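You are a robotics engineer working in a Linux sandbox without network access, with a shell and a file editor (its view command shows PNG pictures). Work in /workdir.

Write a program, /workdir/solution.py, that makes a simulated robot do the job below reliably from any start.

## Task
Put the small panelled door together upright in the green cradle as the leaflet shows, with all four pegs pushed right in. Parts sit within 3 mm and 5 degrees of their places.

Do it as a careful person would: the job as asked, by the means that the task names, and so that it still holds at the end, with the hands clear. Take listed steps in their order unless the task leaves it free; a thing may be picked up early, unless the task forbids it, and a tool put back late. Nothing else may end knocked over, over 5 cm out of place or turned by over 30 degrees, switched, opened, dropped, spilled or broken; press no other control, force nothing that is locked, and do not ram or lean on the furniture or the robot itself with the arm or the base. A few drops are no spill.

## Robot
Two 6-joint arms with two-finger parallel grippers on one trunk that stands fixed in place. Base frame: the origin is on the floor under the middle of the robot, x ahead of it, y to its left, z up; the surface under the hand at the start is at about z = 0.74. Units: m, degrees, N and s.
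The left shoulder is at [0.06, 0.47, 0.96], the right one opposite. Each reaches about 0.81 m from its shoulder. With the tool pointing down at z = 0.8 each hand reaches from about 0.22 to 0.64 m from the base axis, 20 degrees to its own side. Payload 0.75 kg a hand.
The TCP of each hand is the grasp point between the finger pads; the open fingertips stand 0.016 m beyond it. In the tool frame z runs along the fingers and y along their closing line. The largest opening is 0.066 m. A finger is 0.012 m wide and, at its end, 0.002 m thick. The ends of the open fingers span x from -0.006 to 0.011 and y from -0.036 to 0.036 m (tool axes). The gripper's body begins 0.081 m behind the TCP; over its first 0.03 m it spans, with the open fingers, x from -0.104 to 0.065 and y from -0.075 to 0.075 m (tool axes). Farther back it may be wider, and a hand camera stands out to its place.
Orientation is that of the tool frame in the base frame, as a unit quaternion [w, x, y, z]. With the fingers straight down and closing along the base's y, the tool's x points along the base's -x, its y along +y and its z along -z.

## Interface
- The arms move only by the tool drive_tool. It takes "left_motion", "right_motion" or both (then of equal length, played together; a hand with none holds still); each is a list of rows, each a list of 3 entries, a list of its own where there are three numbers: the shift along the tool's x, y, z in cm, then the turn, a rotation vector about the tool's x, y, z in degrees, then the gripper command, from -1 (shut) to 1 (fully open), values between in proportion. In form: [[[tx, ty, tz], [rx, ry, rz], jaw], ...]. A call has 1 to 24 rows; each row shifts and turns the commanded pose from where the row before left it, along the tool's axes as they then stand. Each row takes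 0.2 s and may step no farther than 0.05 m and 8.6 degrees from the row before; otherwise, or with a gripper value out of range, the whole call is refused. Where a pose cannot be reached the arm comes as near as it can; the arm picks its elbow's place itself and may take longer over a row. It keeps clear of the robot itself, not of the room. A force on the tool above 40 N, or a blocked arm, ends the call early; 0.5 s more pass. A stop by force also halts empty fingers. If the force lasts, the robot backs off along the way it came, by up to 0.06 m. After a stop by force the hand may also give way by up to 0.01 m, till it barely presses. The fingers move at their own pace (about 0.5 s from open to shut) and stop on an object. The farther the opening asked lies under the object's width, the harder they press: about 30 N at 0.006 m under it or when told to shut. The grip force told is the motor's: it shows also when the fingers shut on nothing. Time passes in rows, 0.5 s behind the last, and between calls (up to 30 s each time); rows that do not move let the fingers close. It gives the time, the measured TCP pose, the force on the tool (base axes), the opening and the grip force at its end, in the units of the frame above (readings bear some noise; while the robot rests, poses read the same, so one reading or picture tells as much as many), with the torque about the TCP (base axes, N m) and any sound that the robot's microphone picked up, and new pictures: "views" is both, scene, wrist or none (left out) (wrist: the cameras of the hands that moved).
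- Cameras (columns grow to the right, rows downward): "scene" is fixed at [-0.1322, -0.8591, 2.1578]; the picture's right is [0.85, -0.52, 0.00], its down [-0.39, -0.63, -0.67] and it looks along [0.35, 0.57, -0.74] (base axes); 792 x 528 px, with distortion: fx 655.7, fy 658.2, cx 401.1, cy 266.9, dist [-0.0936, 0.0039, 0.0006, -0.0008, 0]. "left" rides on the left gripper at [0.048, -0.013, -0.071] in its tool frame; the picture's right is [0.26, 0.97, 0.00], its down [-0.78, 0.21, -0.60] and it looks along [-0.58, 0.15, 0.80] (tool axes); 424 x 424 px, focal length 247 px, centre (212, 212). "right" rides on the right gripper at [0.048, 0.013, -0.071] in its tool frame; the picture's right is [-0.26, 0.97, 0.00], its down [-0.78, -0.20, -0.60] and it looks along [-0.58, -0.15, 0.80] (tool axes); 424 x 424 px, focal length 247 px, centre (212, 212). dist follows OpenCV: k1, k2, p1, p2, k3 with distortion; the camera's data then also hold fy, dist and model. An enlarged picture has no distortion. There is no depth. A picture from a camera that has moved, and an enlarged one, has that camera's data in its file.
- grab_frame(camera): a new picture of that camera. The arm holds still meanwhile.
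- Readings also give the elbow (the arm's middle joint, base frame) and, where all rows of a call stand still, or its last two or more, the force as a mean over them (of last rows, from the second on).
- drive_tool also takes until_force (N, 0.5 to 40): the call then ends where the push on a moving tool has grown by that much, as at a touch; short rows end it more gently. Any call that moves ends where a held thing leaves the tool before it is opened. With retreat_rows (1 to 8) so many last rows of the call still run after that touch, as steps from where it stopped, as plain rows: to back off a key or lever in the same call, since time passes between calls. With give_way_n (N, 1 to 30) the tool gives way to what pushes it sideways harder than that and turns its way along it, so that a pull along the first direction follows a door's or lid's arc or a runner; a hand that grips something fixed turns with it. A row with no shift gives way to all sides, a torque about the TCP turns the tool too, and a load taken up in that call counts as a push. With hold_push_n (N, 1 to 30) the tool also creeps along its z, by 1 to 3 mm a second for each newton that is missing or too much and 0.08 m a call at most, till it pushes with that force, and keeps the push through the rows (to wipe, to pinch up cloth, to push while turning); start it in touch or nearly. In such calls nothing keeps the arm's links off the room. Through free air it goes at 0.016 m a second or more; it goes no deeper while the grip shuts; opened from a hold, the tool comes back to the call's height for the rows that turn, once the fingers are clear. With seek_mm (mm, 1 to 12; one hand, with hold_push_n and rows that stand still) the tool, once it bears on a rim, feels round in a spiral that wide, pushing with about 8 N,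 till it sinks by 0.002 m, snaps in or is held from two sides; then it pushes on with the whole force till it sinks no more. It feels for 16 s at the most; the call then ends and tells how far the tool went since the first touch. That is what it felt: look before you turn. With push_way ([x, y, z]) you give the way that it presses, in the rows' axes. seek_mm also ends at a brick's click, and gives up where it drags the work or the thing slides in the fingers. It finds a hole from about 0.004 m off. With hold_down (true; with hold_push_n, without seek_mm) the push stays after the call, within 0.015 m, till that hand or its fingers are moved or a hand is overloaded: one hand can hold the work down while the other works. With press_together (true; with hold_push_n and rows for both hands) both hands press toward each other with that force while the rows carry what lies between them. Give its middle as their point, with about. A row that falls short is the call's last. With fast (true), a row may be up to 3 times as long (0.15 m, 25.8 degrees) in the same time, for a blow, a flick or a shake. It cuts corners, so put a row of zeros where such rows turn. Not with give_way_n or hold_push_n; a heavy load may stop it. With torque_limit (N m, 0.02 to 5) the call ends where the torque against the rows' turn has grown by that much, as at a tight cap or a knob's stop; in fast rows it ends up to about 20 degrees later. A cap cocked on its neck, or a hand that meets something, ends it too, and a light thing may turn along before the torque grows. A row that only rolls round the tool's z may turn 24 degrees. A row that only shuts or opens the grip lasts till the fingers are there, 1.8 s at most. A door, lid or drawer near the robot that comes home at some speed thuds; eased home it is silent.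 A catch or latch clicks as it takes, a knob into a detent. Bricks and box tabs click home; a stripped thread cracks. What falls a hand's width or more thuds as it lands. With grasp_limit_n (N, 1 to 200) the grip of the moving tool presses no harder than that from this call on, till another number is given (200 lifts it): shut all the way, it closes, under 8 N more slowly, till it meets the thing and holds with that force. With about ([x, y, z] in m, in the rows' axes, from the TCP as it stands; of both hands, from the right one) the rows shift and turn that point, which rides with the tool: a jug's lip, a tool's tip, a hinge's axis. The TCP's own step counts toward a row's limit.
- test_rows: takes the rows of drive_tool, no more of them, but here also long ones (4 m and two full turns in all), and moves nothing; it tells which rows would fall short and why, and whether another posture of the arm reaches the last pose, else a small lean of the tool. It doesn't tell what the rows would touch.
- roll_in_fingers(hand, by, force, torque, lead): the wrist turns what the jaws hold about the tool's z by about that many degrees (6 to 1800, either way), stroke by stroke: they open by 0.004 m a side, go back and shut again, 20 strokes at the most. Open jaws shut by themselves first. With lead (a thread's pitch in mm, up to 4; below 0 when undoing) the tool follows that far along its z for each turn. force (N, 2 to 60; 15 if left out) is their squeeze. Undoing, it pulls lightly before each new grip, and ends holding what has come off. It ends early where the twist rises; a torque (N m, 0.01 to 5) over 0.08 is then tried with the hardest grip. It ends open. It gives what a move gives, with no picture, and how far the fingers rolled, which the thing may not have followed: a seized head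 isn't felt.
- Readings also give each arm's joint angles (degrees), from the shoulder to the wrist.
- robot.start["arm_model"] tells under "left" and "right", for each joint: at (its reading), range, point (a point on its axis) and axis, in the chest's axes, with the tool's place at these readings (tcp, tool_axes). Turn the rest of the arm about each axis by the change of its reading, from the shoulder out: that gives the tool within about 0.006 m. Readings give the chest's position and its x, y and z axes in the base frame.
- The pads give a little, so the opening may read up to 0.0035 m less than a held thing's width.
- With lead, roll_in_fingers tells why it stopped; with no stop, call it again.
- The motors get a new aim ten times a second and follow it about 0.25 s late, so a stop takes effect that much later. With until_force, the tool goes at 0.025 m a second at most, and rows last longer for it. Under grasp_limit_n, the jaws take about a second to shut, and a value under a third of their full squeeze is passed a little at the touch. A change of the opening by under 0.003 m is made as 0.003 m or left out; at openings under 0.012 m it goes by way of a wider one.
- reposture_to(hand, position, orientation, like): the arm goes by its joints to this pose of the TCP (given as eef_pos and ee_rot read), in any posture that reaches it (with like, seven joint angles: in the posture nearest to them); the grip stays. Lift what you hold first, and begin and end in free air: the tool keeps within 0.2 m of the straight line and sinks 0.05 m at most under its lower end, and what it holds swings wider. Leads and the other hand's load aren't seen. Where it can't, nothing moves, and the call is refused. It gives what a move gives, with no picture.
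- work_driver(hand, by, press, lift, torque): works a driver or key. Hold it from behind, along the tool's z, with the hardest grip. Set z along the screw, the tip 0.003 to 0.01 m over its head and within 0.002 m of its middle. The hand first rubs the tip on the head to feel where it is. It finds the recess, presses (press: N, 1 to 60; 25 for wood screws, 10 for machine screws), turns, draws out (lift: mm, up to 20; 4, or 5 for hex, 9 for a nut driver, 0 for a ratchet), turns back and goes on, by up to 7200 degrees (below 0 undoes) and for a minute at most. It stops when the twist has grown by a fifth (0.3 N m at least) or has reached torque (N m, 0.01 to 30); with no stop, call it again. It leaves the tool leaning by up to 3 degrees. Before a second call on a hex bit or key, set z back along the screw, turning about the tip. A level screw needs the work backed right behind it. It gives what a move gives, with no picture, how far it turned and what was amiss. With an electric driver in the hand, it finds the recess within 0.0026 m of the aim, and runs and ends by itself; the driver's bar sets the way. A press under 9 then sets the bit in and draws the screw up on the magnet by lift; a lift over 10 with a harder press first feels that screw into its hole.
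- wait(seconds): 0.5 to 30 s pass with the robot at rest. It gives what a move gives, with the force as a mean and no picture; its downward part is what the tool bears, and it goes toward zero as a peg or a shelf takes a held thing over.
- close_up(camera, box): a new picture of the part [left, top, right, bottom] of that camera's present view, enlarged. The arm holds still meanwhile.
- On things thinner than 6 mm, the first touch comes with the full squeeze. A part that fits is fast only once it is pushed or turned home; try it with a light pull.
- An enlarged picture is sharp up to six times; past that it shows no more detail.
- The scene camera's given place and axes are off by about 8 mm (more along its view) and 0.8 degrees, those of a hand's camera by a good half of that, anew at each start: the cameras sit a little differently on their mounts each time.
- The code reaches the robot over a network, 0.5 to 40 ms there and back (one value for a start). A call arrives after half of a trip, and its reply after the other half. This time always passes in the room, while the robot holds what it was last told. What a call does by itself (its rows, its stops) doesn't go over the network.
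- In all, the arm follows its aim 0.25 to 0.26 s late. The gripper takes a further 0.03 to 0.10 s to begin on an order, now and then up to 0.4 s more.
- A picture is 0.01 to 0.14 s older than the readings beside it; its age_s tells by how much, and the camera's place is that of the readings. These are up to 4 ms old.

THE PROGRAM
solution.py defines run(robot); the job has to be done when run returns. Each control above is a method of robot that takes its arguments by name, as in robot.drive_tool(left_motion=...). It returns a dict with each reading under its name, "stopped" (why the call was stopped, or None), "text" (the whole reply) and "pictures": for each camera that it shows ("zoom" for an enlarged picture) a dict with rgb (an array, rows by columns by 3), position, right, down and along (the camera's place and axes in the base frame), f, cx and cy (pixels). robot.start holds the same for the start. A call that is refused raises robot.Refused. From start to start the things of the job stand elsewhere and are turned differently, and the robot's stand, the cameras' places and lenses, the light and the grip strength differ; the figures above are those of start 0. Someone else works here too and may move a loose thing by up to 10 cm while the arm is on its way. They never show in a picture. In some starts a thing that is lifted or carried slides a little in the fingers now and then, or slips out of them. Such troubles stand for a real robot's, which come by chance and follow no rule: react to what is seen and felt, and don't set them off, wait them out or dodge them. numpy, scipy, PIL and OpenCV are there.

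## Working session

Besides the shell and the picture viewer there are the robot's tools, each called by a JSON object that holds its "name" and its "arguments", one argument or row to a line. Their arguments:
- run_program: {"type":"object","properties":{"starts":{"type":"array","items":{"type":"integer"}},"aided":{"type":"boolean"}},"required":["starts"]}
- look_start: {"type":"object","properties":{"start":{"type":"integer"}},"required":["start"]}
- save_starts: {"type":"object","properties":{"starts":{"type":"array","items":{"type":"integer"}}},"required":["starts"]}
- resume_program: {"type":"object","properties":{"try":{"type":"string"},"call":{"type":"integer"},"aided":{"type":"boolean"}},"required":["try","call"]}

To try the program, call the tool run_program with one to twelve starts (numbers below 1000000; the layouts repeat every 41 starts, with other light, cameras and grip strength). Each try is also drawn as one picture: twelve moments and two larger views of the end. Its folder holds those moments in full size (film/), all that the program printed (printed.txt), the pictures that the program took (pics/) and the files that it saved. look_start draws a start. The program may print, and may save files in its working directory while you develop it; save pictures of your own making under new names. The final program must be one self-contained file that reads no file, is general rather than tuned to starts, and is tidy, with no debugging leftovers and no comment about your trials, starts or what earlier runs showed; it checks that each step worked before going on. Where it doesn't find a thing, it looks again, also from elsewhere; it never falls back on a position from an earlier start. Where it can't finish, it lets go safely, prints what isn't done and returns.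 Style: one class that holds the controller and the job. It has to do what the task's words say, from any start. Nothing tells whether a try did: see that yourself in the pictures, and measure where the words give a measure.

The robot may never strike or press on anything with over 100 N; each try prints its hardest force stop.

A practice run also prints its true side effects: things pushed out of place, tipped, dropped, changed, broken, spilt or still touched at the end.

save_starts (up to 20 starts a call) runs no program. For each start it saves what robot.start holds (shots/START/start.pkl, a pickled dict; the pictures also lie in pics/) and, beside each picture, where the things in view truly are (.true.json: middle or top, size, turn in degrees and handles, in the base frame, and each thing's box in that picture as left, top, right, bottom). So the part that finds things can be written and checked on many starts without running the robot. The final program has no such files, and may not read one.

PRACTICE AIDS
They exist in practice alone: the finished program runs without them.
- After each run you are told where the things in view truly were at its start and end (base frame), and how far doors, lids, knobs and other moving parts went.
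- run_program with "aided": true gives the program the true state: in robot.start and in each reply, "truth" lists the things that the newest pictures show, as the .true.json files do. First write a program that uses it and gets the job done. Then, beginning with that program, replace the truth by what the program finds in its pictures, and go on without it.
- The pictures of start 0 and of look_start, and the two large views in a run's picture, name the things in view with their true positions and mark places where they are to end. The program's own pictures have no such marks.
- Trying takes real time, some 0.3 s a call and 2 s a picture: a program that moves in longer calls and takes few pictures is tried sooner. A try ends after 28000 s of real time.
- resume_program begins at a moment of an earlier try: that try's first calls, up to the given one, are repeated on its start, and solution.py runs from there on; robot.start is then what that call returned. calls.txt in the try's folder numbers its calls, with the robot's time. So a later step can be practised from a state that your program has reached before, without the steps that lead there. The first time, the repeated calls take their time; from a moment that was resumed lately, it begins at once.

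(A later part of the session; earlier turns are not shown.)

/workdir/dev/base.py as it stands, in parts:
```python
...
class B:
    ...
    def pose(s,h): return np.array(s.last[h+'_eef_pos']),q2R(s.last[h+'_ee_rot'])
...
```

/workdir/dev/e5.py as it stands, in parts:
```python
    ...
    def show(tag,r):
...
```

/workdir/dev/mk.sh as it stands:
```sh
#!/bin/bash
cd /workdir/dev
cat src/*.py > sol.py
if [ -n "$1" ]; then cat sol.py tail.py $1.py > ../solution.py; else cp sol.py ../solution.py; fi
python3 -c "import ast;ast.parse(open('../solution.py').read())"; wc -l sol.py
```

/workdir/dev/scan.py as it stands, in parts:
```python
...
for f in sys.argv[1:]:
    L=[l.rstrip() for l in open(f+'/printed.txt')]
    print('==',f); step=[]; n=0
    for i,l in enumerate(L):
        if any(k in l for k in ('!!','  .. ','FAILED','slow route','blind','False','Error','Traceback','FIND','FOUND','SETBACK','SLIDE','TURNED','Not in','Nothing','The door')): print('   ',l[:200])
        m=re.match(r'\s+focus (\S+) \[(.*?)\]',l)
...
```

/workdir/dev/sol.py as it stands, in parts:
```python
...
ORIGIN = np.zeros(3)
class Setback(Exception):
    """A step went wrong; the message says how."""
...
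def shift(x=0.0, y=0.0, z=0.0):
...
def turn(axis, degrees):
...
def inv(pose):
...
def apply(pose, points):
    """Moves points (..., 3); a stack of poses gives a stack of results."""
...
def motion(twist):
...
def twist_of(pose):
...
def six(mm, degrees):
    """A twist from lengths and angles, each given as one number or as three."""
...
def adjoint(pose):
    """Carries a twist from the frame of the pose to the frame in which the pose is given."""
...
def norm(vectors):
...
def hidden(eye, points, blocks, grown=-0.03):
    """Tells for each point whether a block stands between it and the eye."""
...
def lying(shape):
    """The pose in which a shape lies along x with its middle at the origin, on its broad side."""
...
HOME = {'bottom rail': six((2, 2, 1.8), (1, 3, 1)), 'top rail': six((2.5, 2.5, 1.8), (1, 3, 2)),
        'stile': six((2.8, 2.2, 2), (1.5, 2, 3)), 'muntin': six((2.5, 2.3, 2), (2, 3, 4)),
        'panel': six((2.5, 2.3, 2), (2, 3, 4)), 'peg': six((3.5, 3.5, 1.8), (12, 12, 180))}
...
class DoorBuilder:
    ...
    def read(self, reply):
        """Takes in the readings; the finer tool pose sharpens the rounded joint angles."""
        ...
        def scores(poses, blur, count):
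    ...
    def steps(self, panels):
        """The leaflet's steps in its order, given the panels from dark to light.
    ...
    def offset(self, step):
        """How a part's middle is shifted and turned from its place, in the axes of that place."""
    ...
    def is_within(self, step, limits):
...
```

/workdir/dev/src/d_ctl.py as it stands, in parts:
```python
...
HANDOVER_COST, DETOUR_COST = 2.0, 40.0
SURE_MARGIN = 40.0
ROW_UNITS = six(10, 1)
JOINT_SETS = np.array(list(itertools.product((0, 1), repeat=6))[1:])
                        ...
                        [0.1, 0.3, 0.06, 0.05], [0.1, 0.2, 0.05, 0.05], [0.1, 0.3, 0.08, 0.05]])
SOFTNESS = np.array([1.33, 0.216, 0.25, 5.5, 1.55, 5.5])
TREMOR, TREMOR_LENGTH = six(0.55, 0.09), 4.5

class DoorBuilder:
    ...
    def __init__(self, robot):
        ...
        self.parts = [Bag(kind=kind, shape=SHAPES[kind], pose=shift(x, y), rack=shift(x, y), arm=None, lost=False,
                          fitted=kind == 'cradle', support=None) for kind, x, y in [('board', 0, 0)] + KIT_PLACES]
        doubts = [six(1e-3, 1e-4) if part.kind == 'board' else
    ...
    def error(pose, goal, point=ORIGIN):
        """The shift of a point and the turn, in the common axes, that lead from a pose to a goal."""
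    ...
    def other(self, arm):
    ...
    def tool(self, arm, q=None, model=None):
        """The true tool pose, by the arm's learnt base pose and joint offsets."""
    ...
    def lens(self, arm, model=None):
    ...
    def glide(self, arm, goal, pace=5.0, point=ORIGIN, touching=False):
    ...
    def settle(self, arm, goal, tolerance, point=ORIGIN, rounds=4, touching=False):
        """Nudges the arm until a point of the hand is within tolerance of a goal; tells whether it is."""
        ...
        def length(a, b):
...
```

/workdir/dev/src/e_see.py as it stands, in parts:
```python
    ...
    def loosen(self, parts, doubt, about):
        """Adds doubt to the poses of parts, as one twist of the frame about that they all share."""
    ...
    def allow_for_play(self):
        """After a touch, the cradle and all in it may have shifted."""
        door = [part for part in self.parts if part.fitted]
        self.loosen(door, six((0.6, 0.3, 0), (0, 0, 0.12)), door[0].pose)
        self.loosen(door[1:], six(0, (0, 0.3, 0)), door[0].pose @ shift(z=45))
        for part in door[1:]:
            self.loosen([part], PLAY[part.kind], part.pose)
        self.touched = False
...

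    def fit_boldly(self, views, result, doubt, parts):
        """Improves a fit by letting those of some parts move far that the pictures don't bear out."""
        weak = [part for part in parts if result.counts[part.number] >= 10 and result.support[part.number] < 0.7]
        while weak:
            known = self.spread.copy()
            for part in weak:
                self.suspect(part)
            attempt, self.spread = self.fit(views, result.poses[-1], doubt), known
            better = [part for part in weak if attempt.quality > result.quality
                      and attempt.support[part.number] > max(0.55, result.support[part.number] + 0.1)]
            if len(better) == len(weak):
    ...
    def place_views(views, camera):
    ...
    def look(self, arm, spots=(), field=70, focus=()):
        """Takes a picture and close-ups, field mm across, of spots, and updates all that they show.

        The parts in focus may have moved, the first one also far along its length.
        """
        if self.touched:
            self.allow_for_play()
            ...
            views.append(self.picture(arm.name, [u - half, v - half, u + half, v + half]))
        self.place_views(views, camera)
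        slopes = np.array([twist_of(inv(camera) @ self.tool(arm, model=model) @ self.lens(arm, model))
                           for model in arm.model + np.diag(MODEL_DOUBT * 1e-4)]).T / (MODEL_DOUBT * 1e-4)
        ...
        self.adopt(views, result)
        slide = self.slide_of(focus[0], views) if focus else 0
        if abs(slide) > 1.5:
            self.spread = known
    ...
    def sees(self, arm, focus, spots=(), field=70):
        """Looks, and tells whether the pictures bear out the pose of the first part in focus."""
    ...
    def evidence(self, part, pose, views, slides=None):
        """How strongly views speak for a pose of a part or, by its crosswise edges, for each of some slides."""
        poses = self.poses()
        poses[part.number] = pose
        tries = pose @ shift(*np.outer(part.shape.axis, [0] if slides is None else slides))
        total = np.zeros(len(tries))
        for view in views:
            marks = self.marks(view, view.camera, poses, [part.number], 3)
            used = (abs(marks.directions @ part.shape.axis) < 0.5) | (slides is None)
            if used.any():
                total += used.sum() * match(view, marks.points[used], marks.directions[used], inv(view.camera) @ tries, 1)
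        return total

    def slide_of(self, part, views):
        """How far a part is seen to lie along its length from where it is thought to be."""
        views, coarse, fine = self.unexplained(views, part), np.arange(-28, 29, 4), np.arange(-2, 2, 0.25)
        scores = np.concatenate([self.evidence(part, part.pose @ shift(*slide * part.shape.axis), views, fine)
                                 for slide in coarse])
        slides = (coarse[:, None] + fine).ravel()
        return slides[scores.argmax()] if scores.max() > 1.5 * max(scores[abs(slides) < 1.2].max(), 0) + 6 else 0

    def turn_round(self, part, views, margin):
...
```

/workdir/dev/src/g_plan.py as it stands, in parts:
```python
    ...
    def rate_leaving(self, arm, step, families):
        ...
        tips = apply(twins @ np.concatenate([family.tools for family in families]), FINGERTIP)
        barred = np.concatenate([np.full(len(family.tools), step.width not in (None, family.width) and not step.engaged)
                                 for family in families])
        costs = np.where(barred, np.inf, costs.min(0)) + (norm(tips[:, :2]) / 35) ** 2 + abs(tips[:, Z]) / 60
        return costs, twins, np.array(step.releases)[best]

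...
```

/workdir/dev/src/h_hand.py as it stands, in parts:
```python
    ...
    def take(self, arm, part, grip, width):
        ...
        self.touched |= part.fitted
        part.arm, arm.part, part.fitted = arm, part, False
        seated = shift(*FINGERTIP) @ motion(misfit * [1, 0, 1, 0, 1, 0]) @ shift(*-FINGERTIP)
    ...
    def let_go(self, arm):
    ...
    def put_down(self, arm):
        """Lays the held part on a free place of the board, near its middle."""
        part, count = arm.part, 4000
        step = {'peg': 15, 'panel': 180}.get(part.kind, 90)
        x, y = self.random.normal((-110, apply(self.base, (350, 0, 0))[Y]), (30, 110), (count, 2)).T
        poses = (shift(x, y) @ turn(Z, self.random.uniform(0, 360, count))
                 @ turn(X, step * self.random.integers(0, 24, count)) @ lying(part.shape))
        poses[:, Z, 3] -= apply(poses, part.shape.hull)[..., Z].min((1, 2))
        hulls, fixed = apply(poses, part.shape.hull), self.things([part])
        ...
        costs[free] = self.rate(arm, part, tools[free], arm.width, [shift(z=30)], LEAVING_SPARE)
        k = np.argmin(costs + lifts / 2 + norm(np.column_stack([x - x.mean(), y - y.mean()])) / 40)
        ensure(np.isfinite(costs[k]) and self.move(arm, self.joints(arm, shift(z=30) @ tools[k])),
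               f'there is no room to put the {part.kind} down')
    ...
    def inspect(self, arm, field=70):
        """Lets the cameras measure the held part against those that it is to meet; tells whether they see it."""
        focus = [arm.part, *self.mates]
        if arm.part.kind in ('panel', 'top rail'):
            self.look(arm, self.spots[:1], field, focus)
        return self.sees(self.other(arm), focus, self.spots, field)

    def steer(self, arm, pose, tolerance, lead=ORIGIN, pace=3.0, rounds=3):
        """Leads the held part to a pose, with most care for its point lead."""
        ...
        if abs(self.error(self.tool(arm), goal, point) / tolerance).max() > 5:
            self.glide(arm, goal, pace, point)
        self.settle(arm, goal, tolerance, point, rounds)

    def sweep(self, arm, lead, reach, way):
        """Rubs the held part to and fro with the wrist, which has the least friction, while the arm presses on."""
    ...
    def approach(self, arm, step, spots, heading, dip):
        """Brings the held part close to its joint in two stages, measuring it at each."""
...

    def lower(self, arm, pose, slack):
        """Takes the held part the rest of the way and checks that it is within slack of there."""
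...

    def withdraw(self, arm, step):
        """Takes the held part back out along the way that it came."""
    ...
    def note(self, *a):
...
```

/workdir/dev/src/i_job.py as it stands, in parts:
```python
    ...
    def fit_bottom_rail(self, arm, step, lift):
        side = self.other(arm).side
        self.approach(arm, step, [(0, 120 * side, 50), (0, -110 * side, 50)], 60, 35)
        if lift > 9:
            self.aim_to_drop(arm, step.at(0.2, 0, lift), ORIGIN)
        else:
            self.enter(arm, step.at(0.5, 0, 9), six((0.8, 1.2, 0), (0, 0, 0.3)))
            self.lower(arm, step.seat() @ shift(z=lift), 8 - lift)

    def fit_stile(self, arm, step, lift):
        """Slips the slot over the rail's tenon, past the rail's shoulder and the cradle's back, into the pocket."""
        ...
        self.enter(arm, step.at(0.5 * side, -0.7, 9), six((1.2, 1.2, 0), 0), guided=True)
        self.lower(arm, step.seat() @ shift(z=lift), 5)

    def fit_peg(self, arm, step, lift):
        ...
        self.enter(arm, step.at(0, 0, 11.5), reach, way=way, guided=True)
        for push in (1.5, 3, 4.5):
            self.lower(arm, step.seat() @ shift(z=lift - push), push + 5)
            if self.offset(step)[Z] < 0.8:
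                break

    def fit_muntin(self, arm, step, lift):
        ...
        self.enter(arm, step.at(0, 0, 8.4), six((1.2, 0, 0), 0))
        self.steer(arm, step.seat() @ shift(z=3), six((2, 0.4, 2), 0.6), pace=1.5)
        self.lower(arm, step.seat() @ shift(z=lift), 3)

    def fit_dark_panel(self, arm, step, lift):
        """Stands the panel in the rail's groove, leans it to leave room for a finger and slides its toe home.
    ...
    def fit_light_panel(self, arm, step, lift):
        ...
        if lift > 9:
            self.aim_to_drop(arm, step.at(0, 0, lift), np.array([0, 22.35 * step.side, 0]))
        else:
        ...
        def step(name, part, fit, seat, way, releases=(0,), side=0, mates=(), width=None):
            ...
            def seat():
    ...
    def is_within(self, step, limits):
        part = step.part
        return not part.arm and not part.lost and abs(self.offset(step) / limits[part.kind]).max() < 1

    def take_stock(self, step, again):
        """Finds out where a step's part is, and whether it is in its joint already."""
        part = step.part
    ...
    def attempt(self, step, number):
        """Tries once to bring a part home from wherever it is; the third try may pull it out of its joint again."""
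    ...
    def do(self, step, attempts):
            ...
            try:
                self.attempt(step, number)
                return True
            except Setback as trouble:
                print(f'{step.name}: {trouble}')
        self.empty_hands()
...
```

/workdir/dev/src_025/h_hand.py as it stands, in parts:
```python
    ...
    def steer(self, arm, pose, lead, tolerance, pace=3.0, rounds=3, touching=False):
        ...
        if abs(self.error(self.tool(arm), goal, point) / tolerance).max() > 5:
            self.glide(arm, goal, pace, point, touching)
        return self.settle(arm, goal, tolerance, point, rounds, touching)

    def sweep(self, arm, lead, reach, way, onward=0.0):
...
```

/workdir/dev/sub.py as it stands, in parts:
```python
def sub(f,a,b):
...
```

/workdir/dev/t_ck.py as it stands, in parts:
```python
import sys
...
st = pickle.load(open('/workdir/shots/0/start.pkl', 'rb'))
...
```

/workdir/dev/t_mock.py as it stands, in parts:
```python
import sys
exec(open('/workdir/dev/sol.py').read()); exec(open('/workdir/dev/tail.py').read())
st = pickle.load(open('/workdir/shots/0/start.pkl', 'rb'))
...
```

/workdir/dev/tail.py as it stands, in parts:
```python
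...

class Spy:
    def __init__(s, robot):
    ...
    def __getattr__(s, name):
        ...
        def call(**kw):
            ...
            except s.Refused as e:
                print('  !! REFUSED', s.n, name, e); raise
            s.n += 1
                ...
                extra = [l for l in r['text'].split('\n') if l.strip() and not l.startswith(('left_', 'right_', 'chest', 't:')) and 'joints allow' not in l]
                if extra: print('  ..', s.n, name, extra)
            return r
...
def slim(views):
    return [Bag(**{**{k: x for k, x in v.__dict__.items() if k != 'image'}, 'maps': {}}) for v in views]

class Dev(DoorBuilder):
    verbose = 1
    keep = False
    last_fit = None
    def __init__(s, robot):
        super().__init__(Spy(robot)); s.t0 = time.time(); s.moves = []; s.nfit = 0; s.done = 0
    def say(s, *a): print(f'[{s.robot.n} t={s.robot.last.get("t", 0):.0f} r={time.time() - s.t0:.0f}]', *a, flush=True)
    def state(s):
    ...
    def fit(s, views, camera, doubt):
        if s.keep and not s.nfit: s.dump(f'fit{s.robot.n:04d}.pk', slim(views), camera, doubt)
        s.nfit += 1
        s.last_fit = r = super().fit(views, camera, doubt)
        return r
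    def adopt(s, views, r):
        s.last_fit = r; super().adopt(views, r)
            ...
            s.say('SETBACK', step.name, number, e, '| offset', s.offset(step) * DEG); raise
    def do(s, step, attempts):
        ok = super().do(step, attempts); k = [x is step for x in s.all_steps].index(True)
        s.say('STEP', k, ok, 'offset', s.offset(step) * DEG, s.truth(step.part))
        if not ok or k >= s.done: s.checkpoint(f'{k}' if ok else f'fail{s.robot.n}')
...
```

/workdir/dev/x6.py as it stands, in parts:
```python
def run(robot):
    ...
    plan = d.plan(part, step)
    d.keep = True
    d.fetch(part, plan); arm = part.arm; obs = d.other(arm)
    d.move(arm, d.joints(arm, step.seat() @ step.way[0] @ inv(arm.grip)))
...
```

```bash
cd /workdir/dev; cat > t_off.py <<'EOF'
exec(open('/workdir/dev/t_ck.py').read())
np.set_printoptions(precision=1, suppress=True, linewidth=220)
run = sys.argv[1]
for k in map(int, sys.argv[2:]):
    d = load(f'/workdir/runs/{run}/ck_{k}.pk'); steps = d.steps([d.parts[n] for n in d.order]); c = d.parts[1]
    print('after', k, 'cradle', twist_of(c.pose) * DEG)
    for s in steps[:k + 1]:
        p = s.part; m = shift(*p.shape.middle); J = np.zeros((6, 90)); J[:, p.slots] = adjoint(inv(m)); J[:, c.slots] = -adjoint(inv(p.pose @ m) @ c.pose)
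        print(f'   {s.name:18s} off', d.offset(s) * DEG, 'in cradle', apply(inv(c.pose) @ p.pose, p.shape.middle), 'sd', np.sqrt(np.diag(J @ d.spread @ J.T)) * DEG, '' if d.is_within(s, HOME) else 'AWAY')
EOF
python3 t_off.py 026_start6 4 5 7 8 10
```

```text
after 4 cradle [ 0.4 -1.3 -0.   0.  -0.   0.4]
   bottom rail        off [ 0.2 -0.4  0.   0.  -0.   0. ] in cradle [ 0.2 -0.4 58. ] sd [0.2 0.2 0.1 0.  0.2 0.1] 
   right stile        off [-1.7 -1.1 -1.3  0.3 -0.7  0.7] in cradle [   2.  -106.2  139.7] sd [1.  1.  0.2 0.5 0.5 0.7] 
   left stile         off [ 0.9  1.  -0.2 -0.6  0.4 -0.2] in cradle [  1.  107.6 140.7] sd [0.3 0.4 0.1 0.3 0.2 0.2] 
   right lower peg    off [ 0.7 -0.7  1.6  9.2  3.3 -0.5] in cradle [  -7.6 -107.4   57.6] sd [1.1 1.1 0.9 1.8 1.8 0. ] 
   left lower peg     off [-0.1 -0.1  0.5 -1.5 -5.4 -0.2] in cradle [ -7.1 106.7  57.7] sd [0.5 0.6 0.3 0.4 0.4 0. ] 
after 5 cradle [ 0.8 -0.9 -0.   0.  -0.   0.4]
   bottom rail        off [-0.1 -0.6  0.1  0.   0.1  0. ] in cradle [-0.1 -0.6 58.1] sd [0.1 0.3 0.1 0.  0.2 0.1] 
   right stile        off [-3.3 -1.6 -1.3  0.3 -1.1  0.3] in cradle [   3.2 -106.   139.8] sd [0.8 0.7 0.2 0.5 0.6 0.9] AWAY
   left stile         off [ 1.1  0.8  0.  -0.4  0.4 -0.2] in cradle [  0.9 107.2 141. ] sd [0.3 0.6 0.1 0.4 0.2 0.2] 
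   right lower peg    off [-0.6 -0.1  1.7  9.2  0.6 -0.7] in cradle [  -7.  -106.6   56.3] sd [0.5 0.4 0.5 0.8 0.6 0. ] 
   left lower peg     off [-0.5  0.1  0.7 -0.6 -3.6  0. ] in cradle [ -7.3 106.7  57.6] sd [0.3 1.  0.3 1.1 0.8 0. ] 
   muntin             off [ 0.7 -1.4 -0.  -0.1  0.1 -0.1] in cradle [  0.6  -1.2 144.5] sd [0.2 0.5 0.1 0.3 0.2 0.2] 
after 7 cradle [ 0.7 -1.3 -0.1  0.  -0.   0.4]
   bottom rail        off [ 0.1 -0.   0.   0.   0.1 -0. ] in cradle [ 0.1 -0.  58.1] sd [0.1 0.3 0.1 0.  0.2 0.1] 
   right stile        off [-0.7  0.4 -0.1 -0.1 -0.2  0.2] in cradle [   0.7 -107.3  141. ] sd [0.8 0.8 0.1 0.4 0.4 0.7] 
   left stile         off [ 0.4  0.3 -0.1 -0.   0.1 -0.2] in cradle [  0.5 107.4 140.9] sd [0.2 0.5 0.1 0.2 0.1 0.2] 
   right lower peg    off [-0.8  1.   1.9  7.7 -1.8 -0.6] in cradle [  -8.5 -106.3   57.2] sd [0.9 1.  0.8 1.7 1.7 0.1] AWAY
   left lower peg     off [-0.4 -0.3  0.8 -2.4 -3.1  0.4] in cradle [ -7.4 107.   57.6] sd [0.3 0.6 0.2 0.5 0.5 0. ] 
   muntin             off [ 0.1 -2.   0.2  0.   0.1 -0.2] in cradle [  0.1  -1.9 144.7] sd [0.2 0.4 0.1 0.2 0.1 0.2] 
   right dark panel   off [-0.1 -0.2 -0.1 -0.4  0.1  0. ] in cradle [ -0.  -75.8 144.4] sd [0.6 0.8 0.1 0.3 0.3 1. ] 
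   left dark panel    off [ 0.2  0.1 -0.   0.   0.1  0.3] in cradle [  0.3  75.8 144.5] sd [0.4 0.9 0.1 0.3 0.2 0.8] 
after 8 cradle [ 0.6 -1.1 -0.1  0.  -0.   0.4]
   bottom rail        off [ 0.  -0.4 -0.   0.1  0.2 -0.1] in cradle [ 0.  -0.4 58. ] sd [0.2 0.4 0.1 0.  0.2 0.1] 
   right stile        off [-0.9  0.8 -0.2 -0.2 -0.3  0.6] in cradle [   0.7 -108.1  140.8] sd [0.3 0.6 0.1 0.3 0.2 0.3] 
   left stile         off [-0.3  0.1 -0.1  0.1 -0.1  0. ] in cradle [ -0.2 106.8 140.9] sd [0.4 0.4 0.1 0.1 0.3 0.8] 
   right lower peg    off [ 0.   0.9  1.3  3.8 -3.7 -0.7] in cradle [  -8. -107.   58.] sd [0.5 1.  0.4 1.  1.1 0.1] 
   left lower peg     off [-0.3 -0.5  0.7 -2.  -2.2  0.5] in cradle [ -7.8 106.4  57.6] sd [1.4 1.2 1.  2.3 2.4 0. ] 
   muntin             off [ 0.8 -0.1 -4.1 -0.1 -0.1 -0.3] in cradle [  0.7  -0.5 140.5] sd [0.3 0.4 0.2 0.1 0.2 0.3] AWAY
   right dark panel   off [ 0.6  1.2 -0.1 -0.4  0.6 -0.5] in cradle [  0.5 -75.  144.4] sd [0.4 0.5 0.2 0.2 0.3 0.7] 
   left dark panel    off [ 0.4 -0.  -0.1 -0.1  0.2  0.6] in cradle [  0.4  75.4 144.4] sd [0.7 0.4 0.2 0.2 0.4 1. ] 
   right light panel  off [-0.1 -1.   0.   0.1  0.   0.5] in cradle [ -0.2 -30.1 144.5] sd [0.6 0.8 0.1 0.3 0.3 0.6] 
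after 10 cradle [ 0.4 -0.9 -0.   0.  -0.   0.4]
   bottom rail        off [-0.5 -0.4  0.1  0.1  0.2 -0. ] in cradle [-0.4 -0.4 58.1] sd [0.1 0.3 0.1 0.1 0.2 0.1] 
   right stile        off [-0.  -0.3  0.1  0.3 -0.   1.8] in cradle [  -0.5 -107.1  141.1] sd [0.1 0.5 0.1 0.1 0.1 0.1] 
   left stile         off [ 0.7 -0.1 -0.3 -0.   0.1 -0.1] in cradle [  0.3 106.6 140.6] sd [0.2 0.3 0.1 0.1 0.1 0.1] 
   right lower peg    off [ 0.1  1.   1.4 -0.9 -4.7 -1.4] in cradle [  -9.  -106.8   58.3] sd [0.7 0.9 0.1 0.8 0.7 0.1] 
   left lower peg     off [-0.   1.5  2.2  2.  -2.3  0.5] in cradle [ -9.2 108.   57.7] sd [1.1 0.6 0.3 1.8 1.6 0. ] AWAY
   muntin             off [ 0.6 -1.2  0.5  0.   0.1 -0.2] in cradle [  0.2  -1.6 145.1] sd [0.1 0.4 0.1 0.2 0.1 0.2] 
   right dark panel   off [ 0.5 -0.1 -0.2 -0.8 -0.  -0.3] in cradle [ -0.  -76.  144.3] sd [0.8 0.6 0.1 0.3 0.5 1. ] 
   left dark panel    off [-0.8 -1.5  1.7  2.5  0.2  1.9] in cradle [ -1.2  73.5 146.1] sd [0.9 1.  0.2 0.4 0.5 1. ] AWAY
   right light panel  off [ 0.2 -0.9 -0.3  0.2  0.2 -0.5] in cradle [ -0.3 -30.9 144.3] sd [0.8 0.6 0.1 0.3 0.5 1. ] 
   left light panel   off [ 0.6  1.  -0.1  0.1  0.2 -0.3] in cradle [  0.1  27.5 144.4] sd [0.6 1.1 0.2 0.4 0.4 0.9] 
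   top rail           off [-0.1 -0.1 -0.   0.   0.2  0.2] in cradle [ -0.  -0. 228.] sd [0.2 0.3 0.2 0.  0.1 0. ] 
```

```bash
cd /workdir/dev; cat sub.py; cat > /tmp/e1.py <<'EOF'
import sys; sys.path.insert(0, '/workdir/dev')
from sub import sub
E, D, H, I, G = ('src/e_see.py', 'src/d_ctl.py', 'src/h_hand.py', 'src/i_job.py', 'src/g_plan.py')
sub(D, "fitted=kind == 'cradle', support=None)", "fitted=kind == 'cradle', rest=None, support=None)")
sub(E, '''        """After a touch, the cradle and all in it may have shifted."""
        door = [part for part in self.parts if part.fitted]
        self.loosen(door, six((0.6, 0.3, 0), (0, 0, 0.12)), door[0].pose)
        self.loosen(door[1:], six(0, (0, 0.3, 0)), door[0].pose @ shift(z=45))
        for part in door[1:]:
''', '''        """After a touch, the cradle and all in it may have shifted, but the joints draw each part to its rest."""
        cradle, *door = [part for part in self.parts if part.fitted]
        carry = np.eye(len(self.spread))
        for part in door:
            if part.rest is not None:
                part.pose = part.pose @ motion(DRAW * twist_of(inv(part.pose) @ cradle.pose @ part.rest))
                carry[part.slots, part.slots] *= 1 - DRAW
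                carry[part.slots, cradle.slots] = DRAW * adjoint(inv(part.pose) @ cradle.pose)
        self.spread = carry @ self.spread @ carry.T
        self.loosen([cradle, *door], six((0.6, 0.3, 0), (0, 0, 0.12)), cradle.pose)
        self.loosen(door, six(0, (0, 0.3, 0)), cradle.pose @ shift(z=45))
        for part in door:
''')
sub(D, "SURE_MARGIN = 40.0\n", "SURE_MARGIN, DRAW = 40.0, 0.15\n")
sub(D, "SOFTNESS = np.array([1.33, 0.216, 0.25, 5.5, 1.55, 5.5])\n", "")
sub(E, '''    def fit_boldly(self, views, result, doubt, parts):
        """Improves a fit by letting those of some parts move far that the pictures don't bear out."""
        weak = [part for part in parts if result.counts[part.number] >= 10 and result.support[part.number] < 0.7]
        while weak:
''', '''    def fit_boldly(self, views, result, doubt, parts):
        """Improves a fit by letting those of some parts move far that the pictures don't bear out.

        A part that rests in the door is moved only for a clear gain.
        """
        needed = {part.number: result.support[part.number] + (0.3 if part.rest is not None else 0.12) for part in parts}
        weak = [part for part in parts if result.counts[part.number] >= 10 and needed[part.number] < 0.85]
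        while weak:
''')
sub(E, "> max(0.55, result.support[part.number] + 0.1)]", "> max(0.55, needed[part.number])]")
sub(E, '''        """Takes a picture and close-ups, field mm across, of spots, and updates all that they show.

        The parts in focus may have moved, the first one also far along its length.
        """
''', '''        """Takes a picture and close-ups, field mm across, of spots; tells whether they could be made out."""
''')
sub(E, '''        self.place_views(views, camera)
        slopes = np.array([twist_of(inv(camera) @ self.tool(arm, model''', '''        return self.make_out(arm, views, focus)

    def make_out(self, arm, views, focus):
        """Updates all that a hand's pictures show. The parts in focus may have moved, the first one far."""
        camera = self.tool(arm) @ self.lens(arm)
        self.place_views(views, camera)
        slopes = np.array([twist_of(inv(camera) @ self.tool(arm, model''')
sub(E, "slide = self.slide_of(focus[0], views) if focus else 0\n", "slide = self.slide_of(focus[0], views) if focus and focus[0].rest is None else 0\n")
sub(E, '''        """How strongly views speak for a pose of a part or, by its crosswise edges, for each of some slides."""
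        poses = self.poses()
        poses[part.number] = pose
        tries = pose @ shift(*np.outer(part.shape.axis, [0] if slides is None else slides))
        total = np.zeros(len(tries))
        for view in views:
            marks = self.marks(view, view.camera, poses, [part.number], 3)
            used = (abs(marks.directions @ part.shape.axis) < 0.5) | (slides is None)
            if used.any():
''', '''        """How strongly views speak for a pose of a part or, by its crosswise edges, for each of some slides.

        Crosswise edges don't count close to other things, where a part may only pass out of sight.
        """
        poses, things = self.poses(), self.things([part])
        poses[part.number] = pose
        tries = pose @ shift(*np.outer(part.shape.axis, [0] if slides is None else slides))
        total = np.zeros(len(tries))
        for view in views:
            marks = self.marks(view, view.camera, poses, [part.number], 3)
            used = (abs(marks.directions @ part.shape.axis) < 0.5) | (slides is None)
            if slides is not None:
                others = np.concatenate([things, apply(self.base, view.screens)])
                used[used] = ~hidden(view.camera[:3, 3], marks.places[used], others, 3.5)
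            if used.any():
''')
sub(E, '''        return slides[scores.argmax()] if scores.max() > 1.5 * max(scores[abs(slides) < 1.2].max(), 0) + 6 else 0
''', '''        best = slides[scores.argmax()]
        if scores.max() < 1.5 * max(scores[abs(slides) < 1.2].max(), 0) + 6:
            return 0
        here, there = (self.evidence(part, part.pose @ shift(*slide * part.shape.axis), views)[0] for slide in (0, best))
        return best if there > here + 4 else 0
''')
sub(H, '''        focus = [arm.part, *self.mates]
        if arm.part.kind in ('panel', 'top rail'):
            self.look(arm, self.spots[:1], field, focus)
        return self.sees(self.other(arm), focus, self.spots, field)
''', '''        seen = self.sees(self.other(arm), [arm.part, *self.mates], self.spots, field)
        if seen and arm.part.kind in ('panel', 'top rail'):
            self.look(arm, self.spots[:1], field)
        return seen
''')
sub(H, "part.arm, arm.part, part.fitted = arm, part, False", "part.arm, arm.part, part.fitted, part.rest = arm, part, False, None")
sub(H, '''    def steer(self, arm, pose, tolerance, lead=ORIGIN, pace=3.0, rounds=3):''', '''    def steer(self, arm, pose, tolerance, lead=ORIGIN, pace=3.0, rounds=3, touching=False):''')
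sub(H, '''            self.glide(arm, goal, pace, point)
        self.settle(arm, goal, tolerance, point, rounds)
''', '''            self.glide(arm, goal, pace, point, touching)
        self.settle(arm, goal, tolerance, point, rounds, touching)
''')
a = open(H).read(); i, j = a.index('    def lower('), a.index('    def withdraw(')
open(H, 'w').write(a[:i] + '''    def lower(self, arm, step, lift, slack=1.8, pushes=(0, 2, 4)):
        """Takes the held part the rest of the way, to within slack of lift; if it sticks, pushes on and rubs it."""
        step.engaged, way = True, -np.rint(step.seat()[:3, Z])
        for number, push in enumerate(pushes):
            self.steer(arm, step.seat() @ shift(z=lift - push), six(np.where(way, 0.8, 3), 1), ORIGIN, 1.5, 2, push > 0)
            if number:
                self.sweep(arm, ORIGIN, six(np.where(way, 0, 1.2), 0), way)
            self.note('lowered', arm, step.seat() @ shift(z=lift), ORIGIN)
            self.touched = True
            self.inspect(arm)
            if self.offset(step)[Z] < lift + slack:
                return
        raise Setback(f'the {arm.part.kind} sticks in its joint')

    def aim_to_drop(self, arm, pose, tolerance, lead=ORIGIN, touching=False):
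        """Holds the part right over its joint, so that it falls in when it is let go."""
        for _ in range(4):
            self.steer(arm, pose(), tolerance, lead, 1.5, 4, touching)
            self.touched = True
            self.inspect(arm)
            self.note('aimed', arm, pose(), lead)
            if abs(self.error(arm.part.pose, pose(), lead) / tolerance).max() < 1.2:
                return

''' + a[j:])
sub(I, '''        side = self.other(arm).side
        self.approach(arm, step, [(0, 120 * side, 50), (0, -110 * side, 50)], 60, 35)
        if lift > 9:
            self.aim_to_drop(arm, step.at(0.2, 0, lift), ORIGIN)
''', '''        """Puts the rail into the pocket; held too low for that, it is let down along the cradle's back."""
        side = self.other(arm).side
        self.approach(arm, step, [(0, 120 * side, 50), (0, -110 * side, 50)], 60, 35)
        if lift > 9:
            self.aim_to_drop(arm, lambda: step.seat() @ shift(1.1, 0, lift) @ turn(Y, -0.7),
                             six((0.7, 0.35, 1.5), (0.3, 0.7, 0.15)), touching=True)
''')
sub(I, "            self.lower(arm, step.seat() @ shift(z=lift), 8 - lift)\n\n    def fit_stile", "            self.lower(arm, step, lift, 7.5 - lift)\n\n    def fit_stile")
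sub(I, "        self.lower(arm, step.seat() @ shift(z=lift), 5)\n", "        self.lower(arm, step, lift, 3)\n")
sub(I, '''        for push in (1.5, 3, 4.5):
            self.lower(arm, step.seat() @ shift(z=lift - push), push + 5)
            if self.offset(step)[Z] < 0.8:
                break
''', '''        self.lower(arm, step, lift, 0.9, (2, 3, 4.5))
''')
sub(I, '''pace=1.5)
        self.lower(arm, step.seat() @ shift(z=lift), 3)

    def fit_dark''', '''pace=1.5)
        self.lower(arm, step, lift, 3)

    def fit_dark''')
sub(I, "self.aim_to_drop(arm, step.at(0, 0, lift), np.array([0, 22.35 * step.side, 0]))", "self.aim_to_drop(arm, step.at(0, 0, lift), six((0.35, 0.5, 1.5), (0.3, 0.5, 0.5)),\n                             np.array([0, 22.35 * step.side, 0]))")
sub(I, "            self.lower(arm, step.seat() @ shift(z=lift), 8 - lift)\n", "            self.lower(arm, step, lift, 7.5 - lift)\n        self.spots = foot + [(0, 30 * step.side, 217)]\n")
sub(I, "        self.lower(arm, step.seat() @ shift(z=lift), 3)\n", "        self.lower(arm, step, lift)\n")
sub(I, '''        part = step.part
        for arm in self.arms:
            if not arm.part and not arm.jaw:
                self.let_go(arm)
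''', '''        part, part.rest = step.part, None
        for arm in self.arms:
            if not arm.part and not arm.jaw:
                self.let_go(arm)
''')
sub(I, '''                self.attempt(step, number)
                return True
''', '''                self.attempt(step, number)
                step.part.rest = inv(self.parts[1].pose) @ step.seat()
                return True
''')
sub(G, '''        barred = np.concatenate([np.full(len(family.tools), step.width not in (None, family.width) and not step.engaged)
                                 for family in families])
        costs = np.where(barred, np.inf, costs.min(0)) + (norm(tips[:, :2]) / 35) ** 2 + abs(tips[:, Z]) / 60
''', '''        unsuited = np.concatenate([np.full(len(family.tools), step.width not in (None, family.width))
                                   for family in families]) * (4 if step.engaged else 25)
        costs = costs.min(0) + unsuited + (norm(tips[:, :2]) / 25) ** 2 + abs(tips[:, Z]) / 60
''')
sub(H, '''        poses = (shift(x, y) @ turn(Z, self.random.uniform(0, 360, count))
                 @ turn(X, step * self.random.integers(0, 24, count)) @ lying(part.shape))
''', '''        pitch, bank = self.random.normal(0, 30, (2, count)) * (self.random.random((2, count)) < 0.3)
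        poses = (shift(x, y) @ turn(Z, self.random.uniform(0, 360, count)) @ turn(Y, pitch)
                 @ turn(X, bank + step * self.random.integers(0, 24, count)) @ lying(part.shape))
''')
sub(H, '''        k = np.argmin(costs + lifts / 2 + norm(np.column_stack([x - x.mean(), y - y.mean()])) / 40)
''', '''        fall = lifts + apply(poses, part.shape.middle)[:, Z]
        k = np.argmin(costs + fall / 2 + norm(np.column_stack([x - x.mean(), y - y.mean()])) / 40)
''')
sub(H, "part, count = arm.part, 4000", "part, count = arm.part, 8000")
EOF
python3 /tmp/e1.py && ./mk.sh
```

```text
def sub(f,a,b):
    f='/workdir/dev/src/'+f if not f.startswith('/') else f
    s=open(f).read(); assert s.count(a)==1,(f,a,s.count(a)); open(f,'w').write(s.replace(a,b))Traceback (most recent call last):
  File "/tmp/e1.py", line 4, in <module>
    sub(D, "fitted=kind == 'cradle', support=None)", "fitted=kind == 'cradle', rest=None, support=None)")
    ~~~^^^^^^^^^^^^^^^^^^^^^^^^^^^^^^^^^^^^^^^^^^^^^^^^^^^^^^^^^^^^^^^^^^^^^^^^^^^^^^^^^^^^^^^^^^^^^^^^^^
  File "/workdir/dev/sub.py", line 3, in sub
    s=open(f).read(); assert s.count(a)==1,(f,a,s.count(a)); open(f,'w').write(s.replace(a,b))
      ~~~~^^^
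FileNotFoundError: [Errno 2] No such file or directory: '/workdir/dev/src/src/d_ctl.py'
```

```bash
cd /workdir/dev; sed -i "s#'src/e_see.py', 'src/d_ctl.py', 'src/h_hand.py', 'src/i_job.py', 'src/g_plan.py'#'e_see.py', 'd_ctl.py', '/workdir/dev/src/h_hand.py', 'i_job.py', 'g_plan.py'#" /tmp/e1.py; python3 /tmp/e1.py && python3 - <<'EOF'
import sys; sys.path.insert(0, '/workdir/dev')
from sub import sub
T = '/workdir/dev/tail.py'
sub(T, "class Spy:", '''LOG = None
def log(*a):
    global LOG
    LOG = LOG or open('log.txt', 'w')
    print(*a, file=LOG, flush=True)


class Spy:''')
s = open(T).read()
s = s.replace("print('  !!", "log('  !!").replace("print('  ..", "log('  ..").replace("""def say(s, *a): print(f'[{s.robot.n} t={s.robot.last.get("t", 0):.0f} r={time.time() - s.t0:.0f}]', *a, flush=True)""", """def say(s, *a): log(f'[{s.robot.n} t={s.robot.last.get("t", 0):.0f} r={time.time() - s.t0:.0f}]', *a)""")
s = s.replace("        if s.keep and not s.nfit: s.dump(f'fit{s.robot.n:04d}.pk', slim(views), camera, doubt)\n", "")
s = s.replace("    def adopt(s, views, r):", """    def make_out(s, arm, views, focus):
        if s.keep: s.dump(f'fit{s.robot.n:04d}.pk', slim(views), arm.name, [p.number for p in focus], sys._getframe(3).f_code.co_name + '/' + sys._getframe(4).f_code.co_name + '/' + sys._getframe(5).f_code.co_name)
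        return super().make_out(arm, views, focus)
    def adopt(s, views, r):""")
s = s.replace("""if k != 'image'}, 'maps': {}})""", """if k != 'image'}, 'maps': {}, 'rgb': cv2.imencode('.png', v.rgb, [cv2.IMWRITE_PNG_COMPRESSION, 1])[1]})""")
s = s.replace("    keep = False\n", "    keep = True\n")
s = s.replace("""    def do(s, step, attempts):
""", """    def do(s, step, attempts):
        if attempts == 2: s.say('REPAIR', step.name, s.offset(step) * DEG)
""")
open(T, 'w').write(s)
EOF
sed -i "s#/printed.txt#/log.txt#; s#'TURNED',#'TURNED','REPAIR',#" scan.py
./mk.sh; timeout 550 python3 t_mock.py 520,20,1 2>&1 | cut -c1-150
```

```text
1988 sol.py
LAYOUT 520,20,1
  0 bottom rail ok sim 42 cpu 2 cost 5.3 lift 21 dt=1.3 left 20 [ 0.  0. 24.] [ 0.   -0.5  -0.87]
  1 stile ok sim 101 cpu 5 cost 9.0 lift 0 dt=3.3 left 35.8 [ -3.   0. 155.] [-0.5   0.   -0.87] right 35.8 [ 3.  0. 55.] [ 0.79 -0.   -0.61]
  2 stile ok sim 67 cpu 1 cost 3.5 lift 0 dt=0.7 left 20.0 [ 0.  0. 75.] [ 0.   -0.71 -0.71]
  3 peg ok sim 70 cpu 2 cost 10.0 lift 0 dt=1.3 left 14 [ 0.  0. 25.] [ 0.79 -0.23 -0.56]
      UNSEEN right peg 1 sees
  4 peg ok sim 55 cpu 3 cost 9.2 lift 0 dt=1.6 left 14 [-2.  1. 25.] [ 0.79  0.23 -0.56]
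  5 muntin ok sim 64 cpu 3 cost 3.3 lift 0 dt=1.1 left 30 [-3.  0. 45.] [ 0.61  0.   -0.79]
  6 panel ok sim 64 cpu 3 cost 5.3 lift 0 dt=1.0 right 44.7 [  1.   0. 126.] [ 0.97  0.   -0.26]
  7 panel ok sim 129 cpu 11 cost 12.4 lift 0 dt=4.2 right 6.5 [  0. -10.  65.] [ 0.    0.97 -0.26] left 44.7 [  1.   0. 126.] [ 0.97  0.   -0.26]
  8 panel ok sim 87 cpu 5 cost 7.8 lift 31 dt=3.6 right 44.7 [  5.   0. 126.] [ 0.92  0.   -0.38]
  9 panel ok sim 73 cpu 5 cost 8.4 lift 31 dt=3.3 right 44.7 [  1.   0. 126.] [1. 0. 0.]
  10 top rail ok sim 71 cpu 1 cost 5.1 lift 0 dt=0.4 left 20 [ 0. 30.  9.] [ 0.   -0.61 -0.79]
  11 peg ok sim 52 cpu 3 cost 8.5 lift 0 dt=2.1 left 14 [ 0. -0. 22.] [ 0.97 -0.24 -0.1 ]
      UNSEEN right peg 1 sees
  12 peg ok sim 54 cpu 3 cost 7.7 lift 0 dt=2.2 left 14 [ 0.  0. 22.] [ 1. -0. -0.]
  total 928.9999999999994 306 192
```

```bash
cd /workdir/dev; ./mk.sh x7
```

```text
1988 sol.py
```

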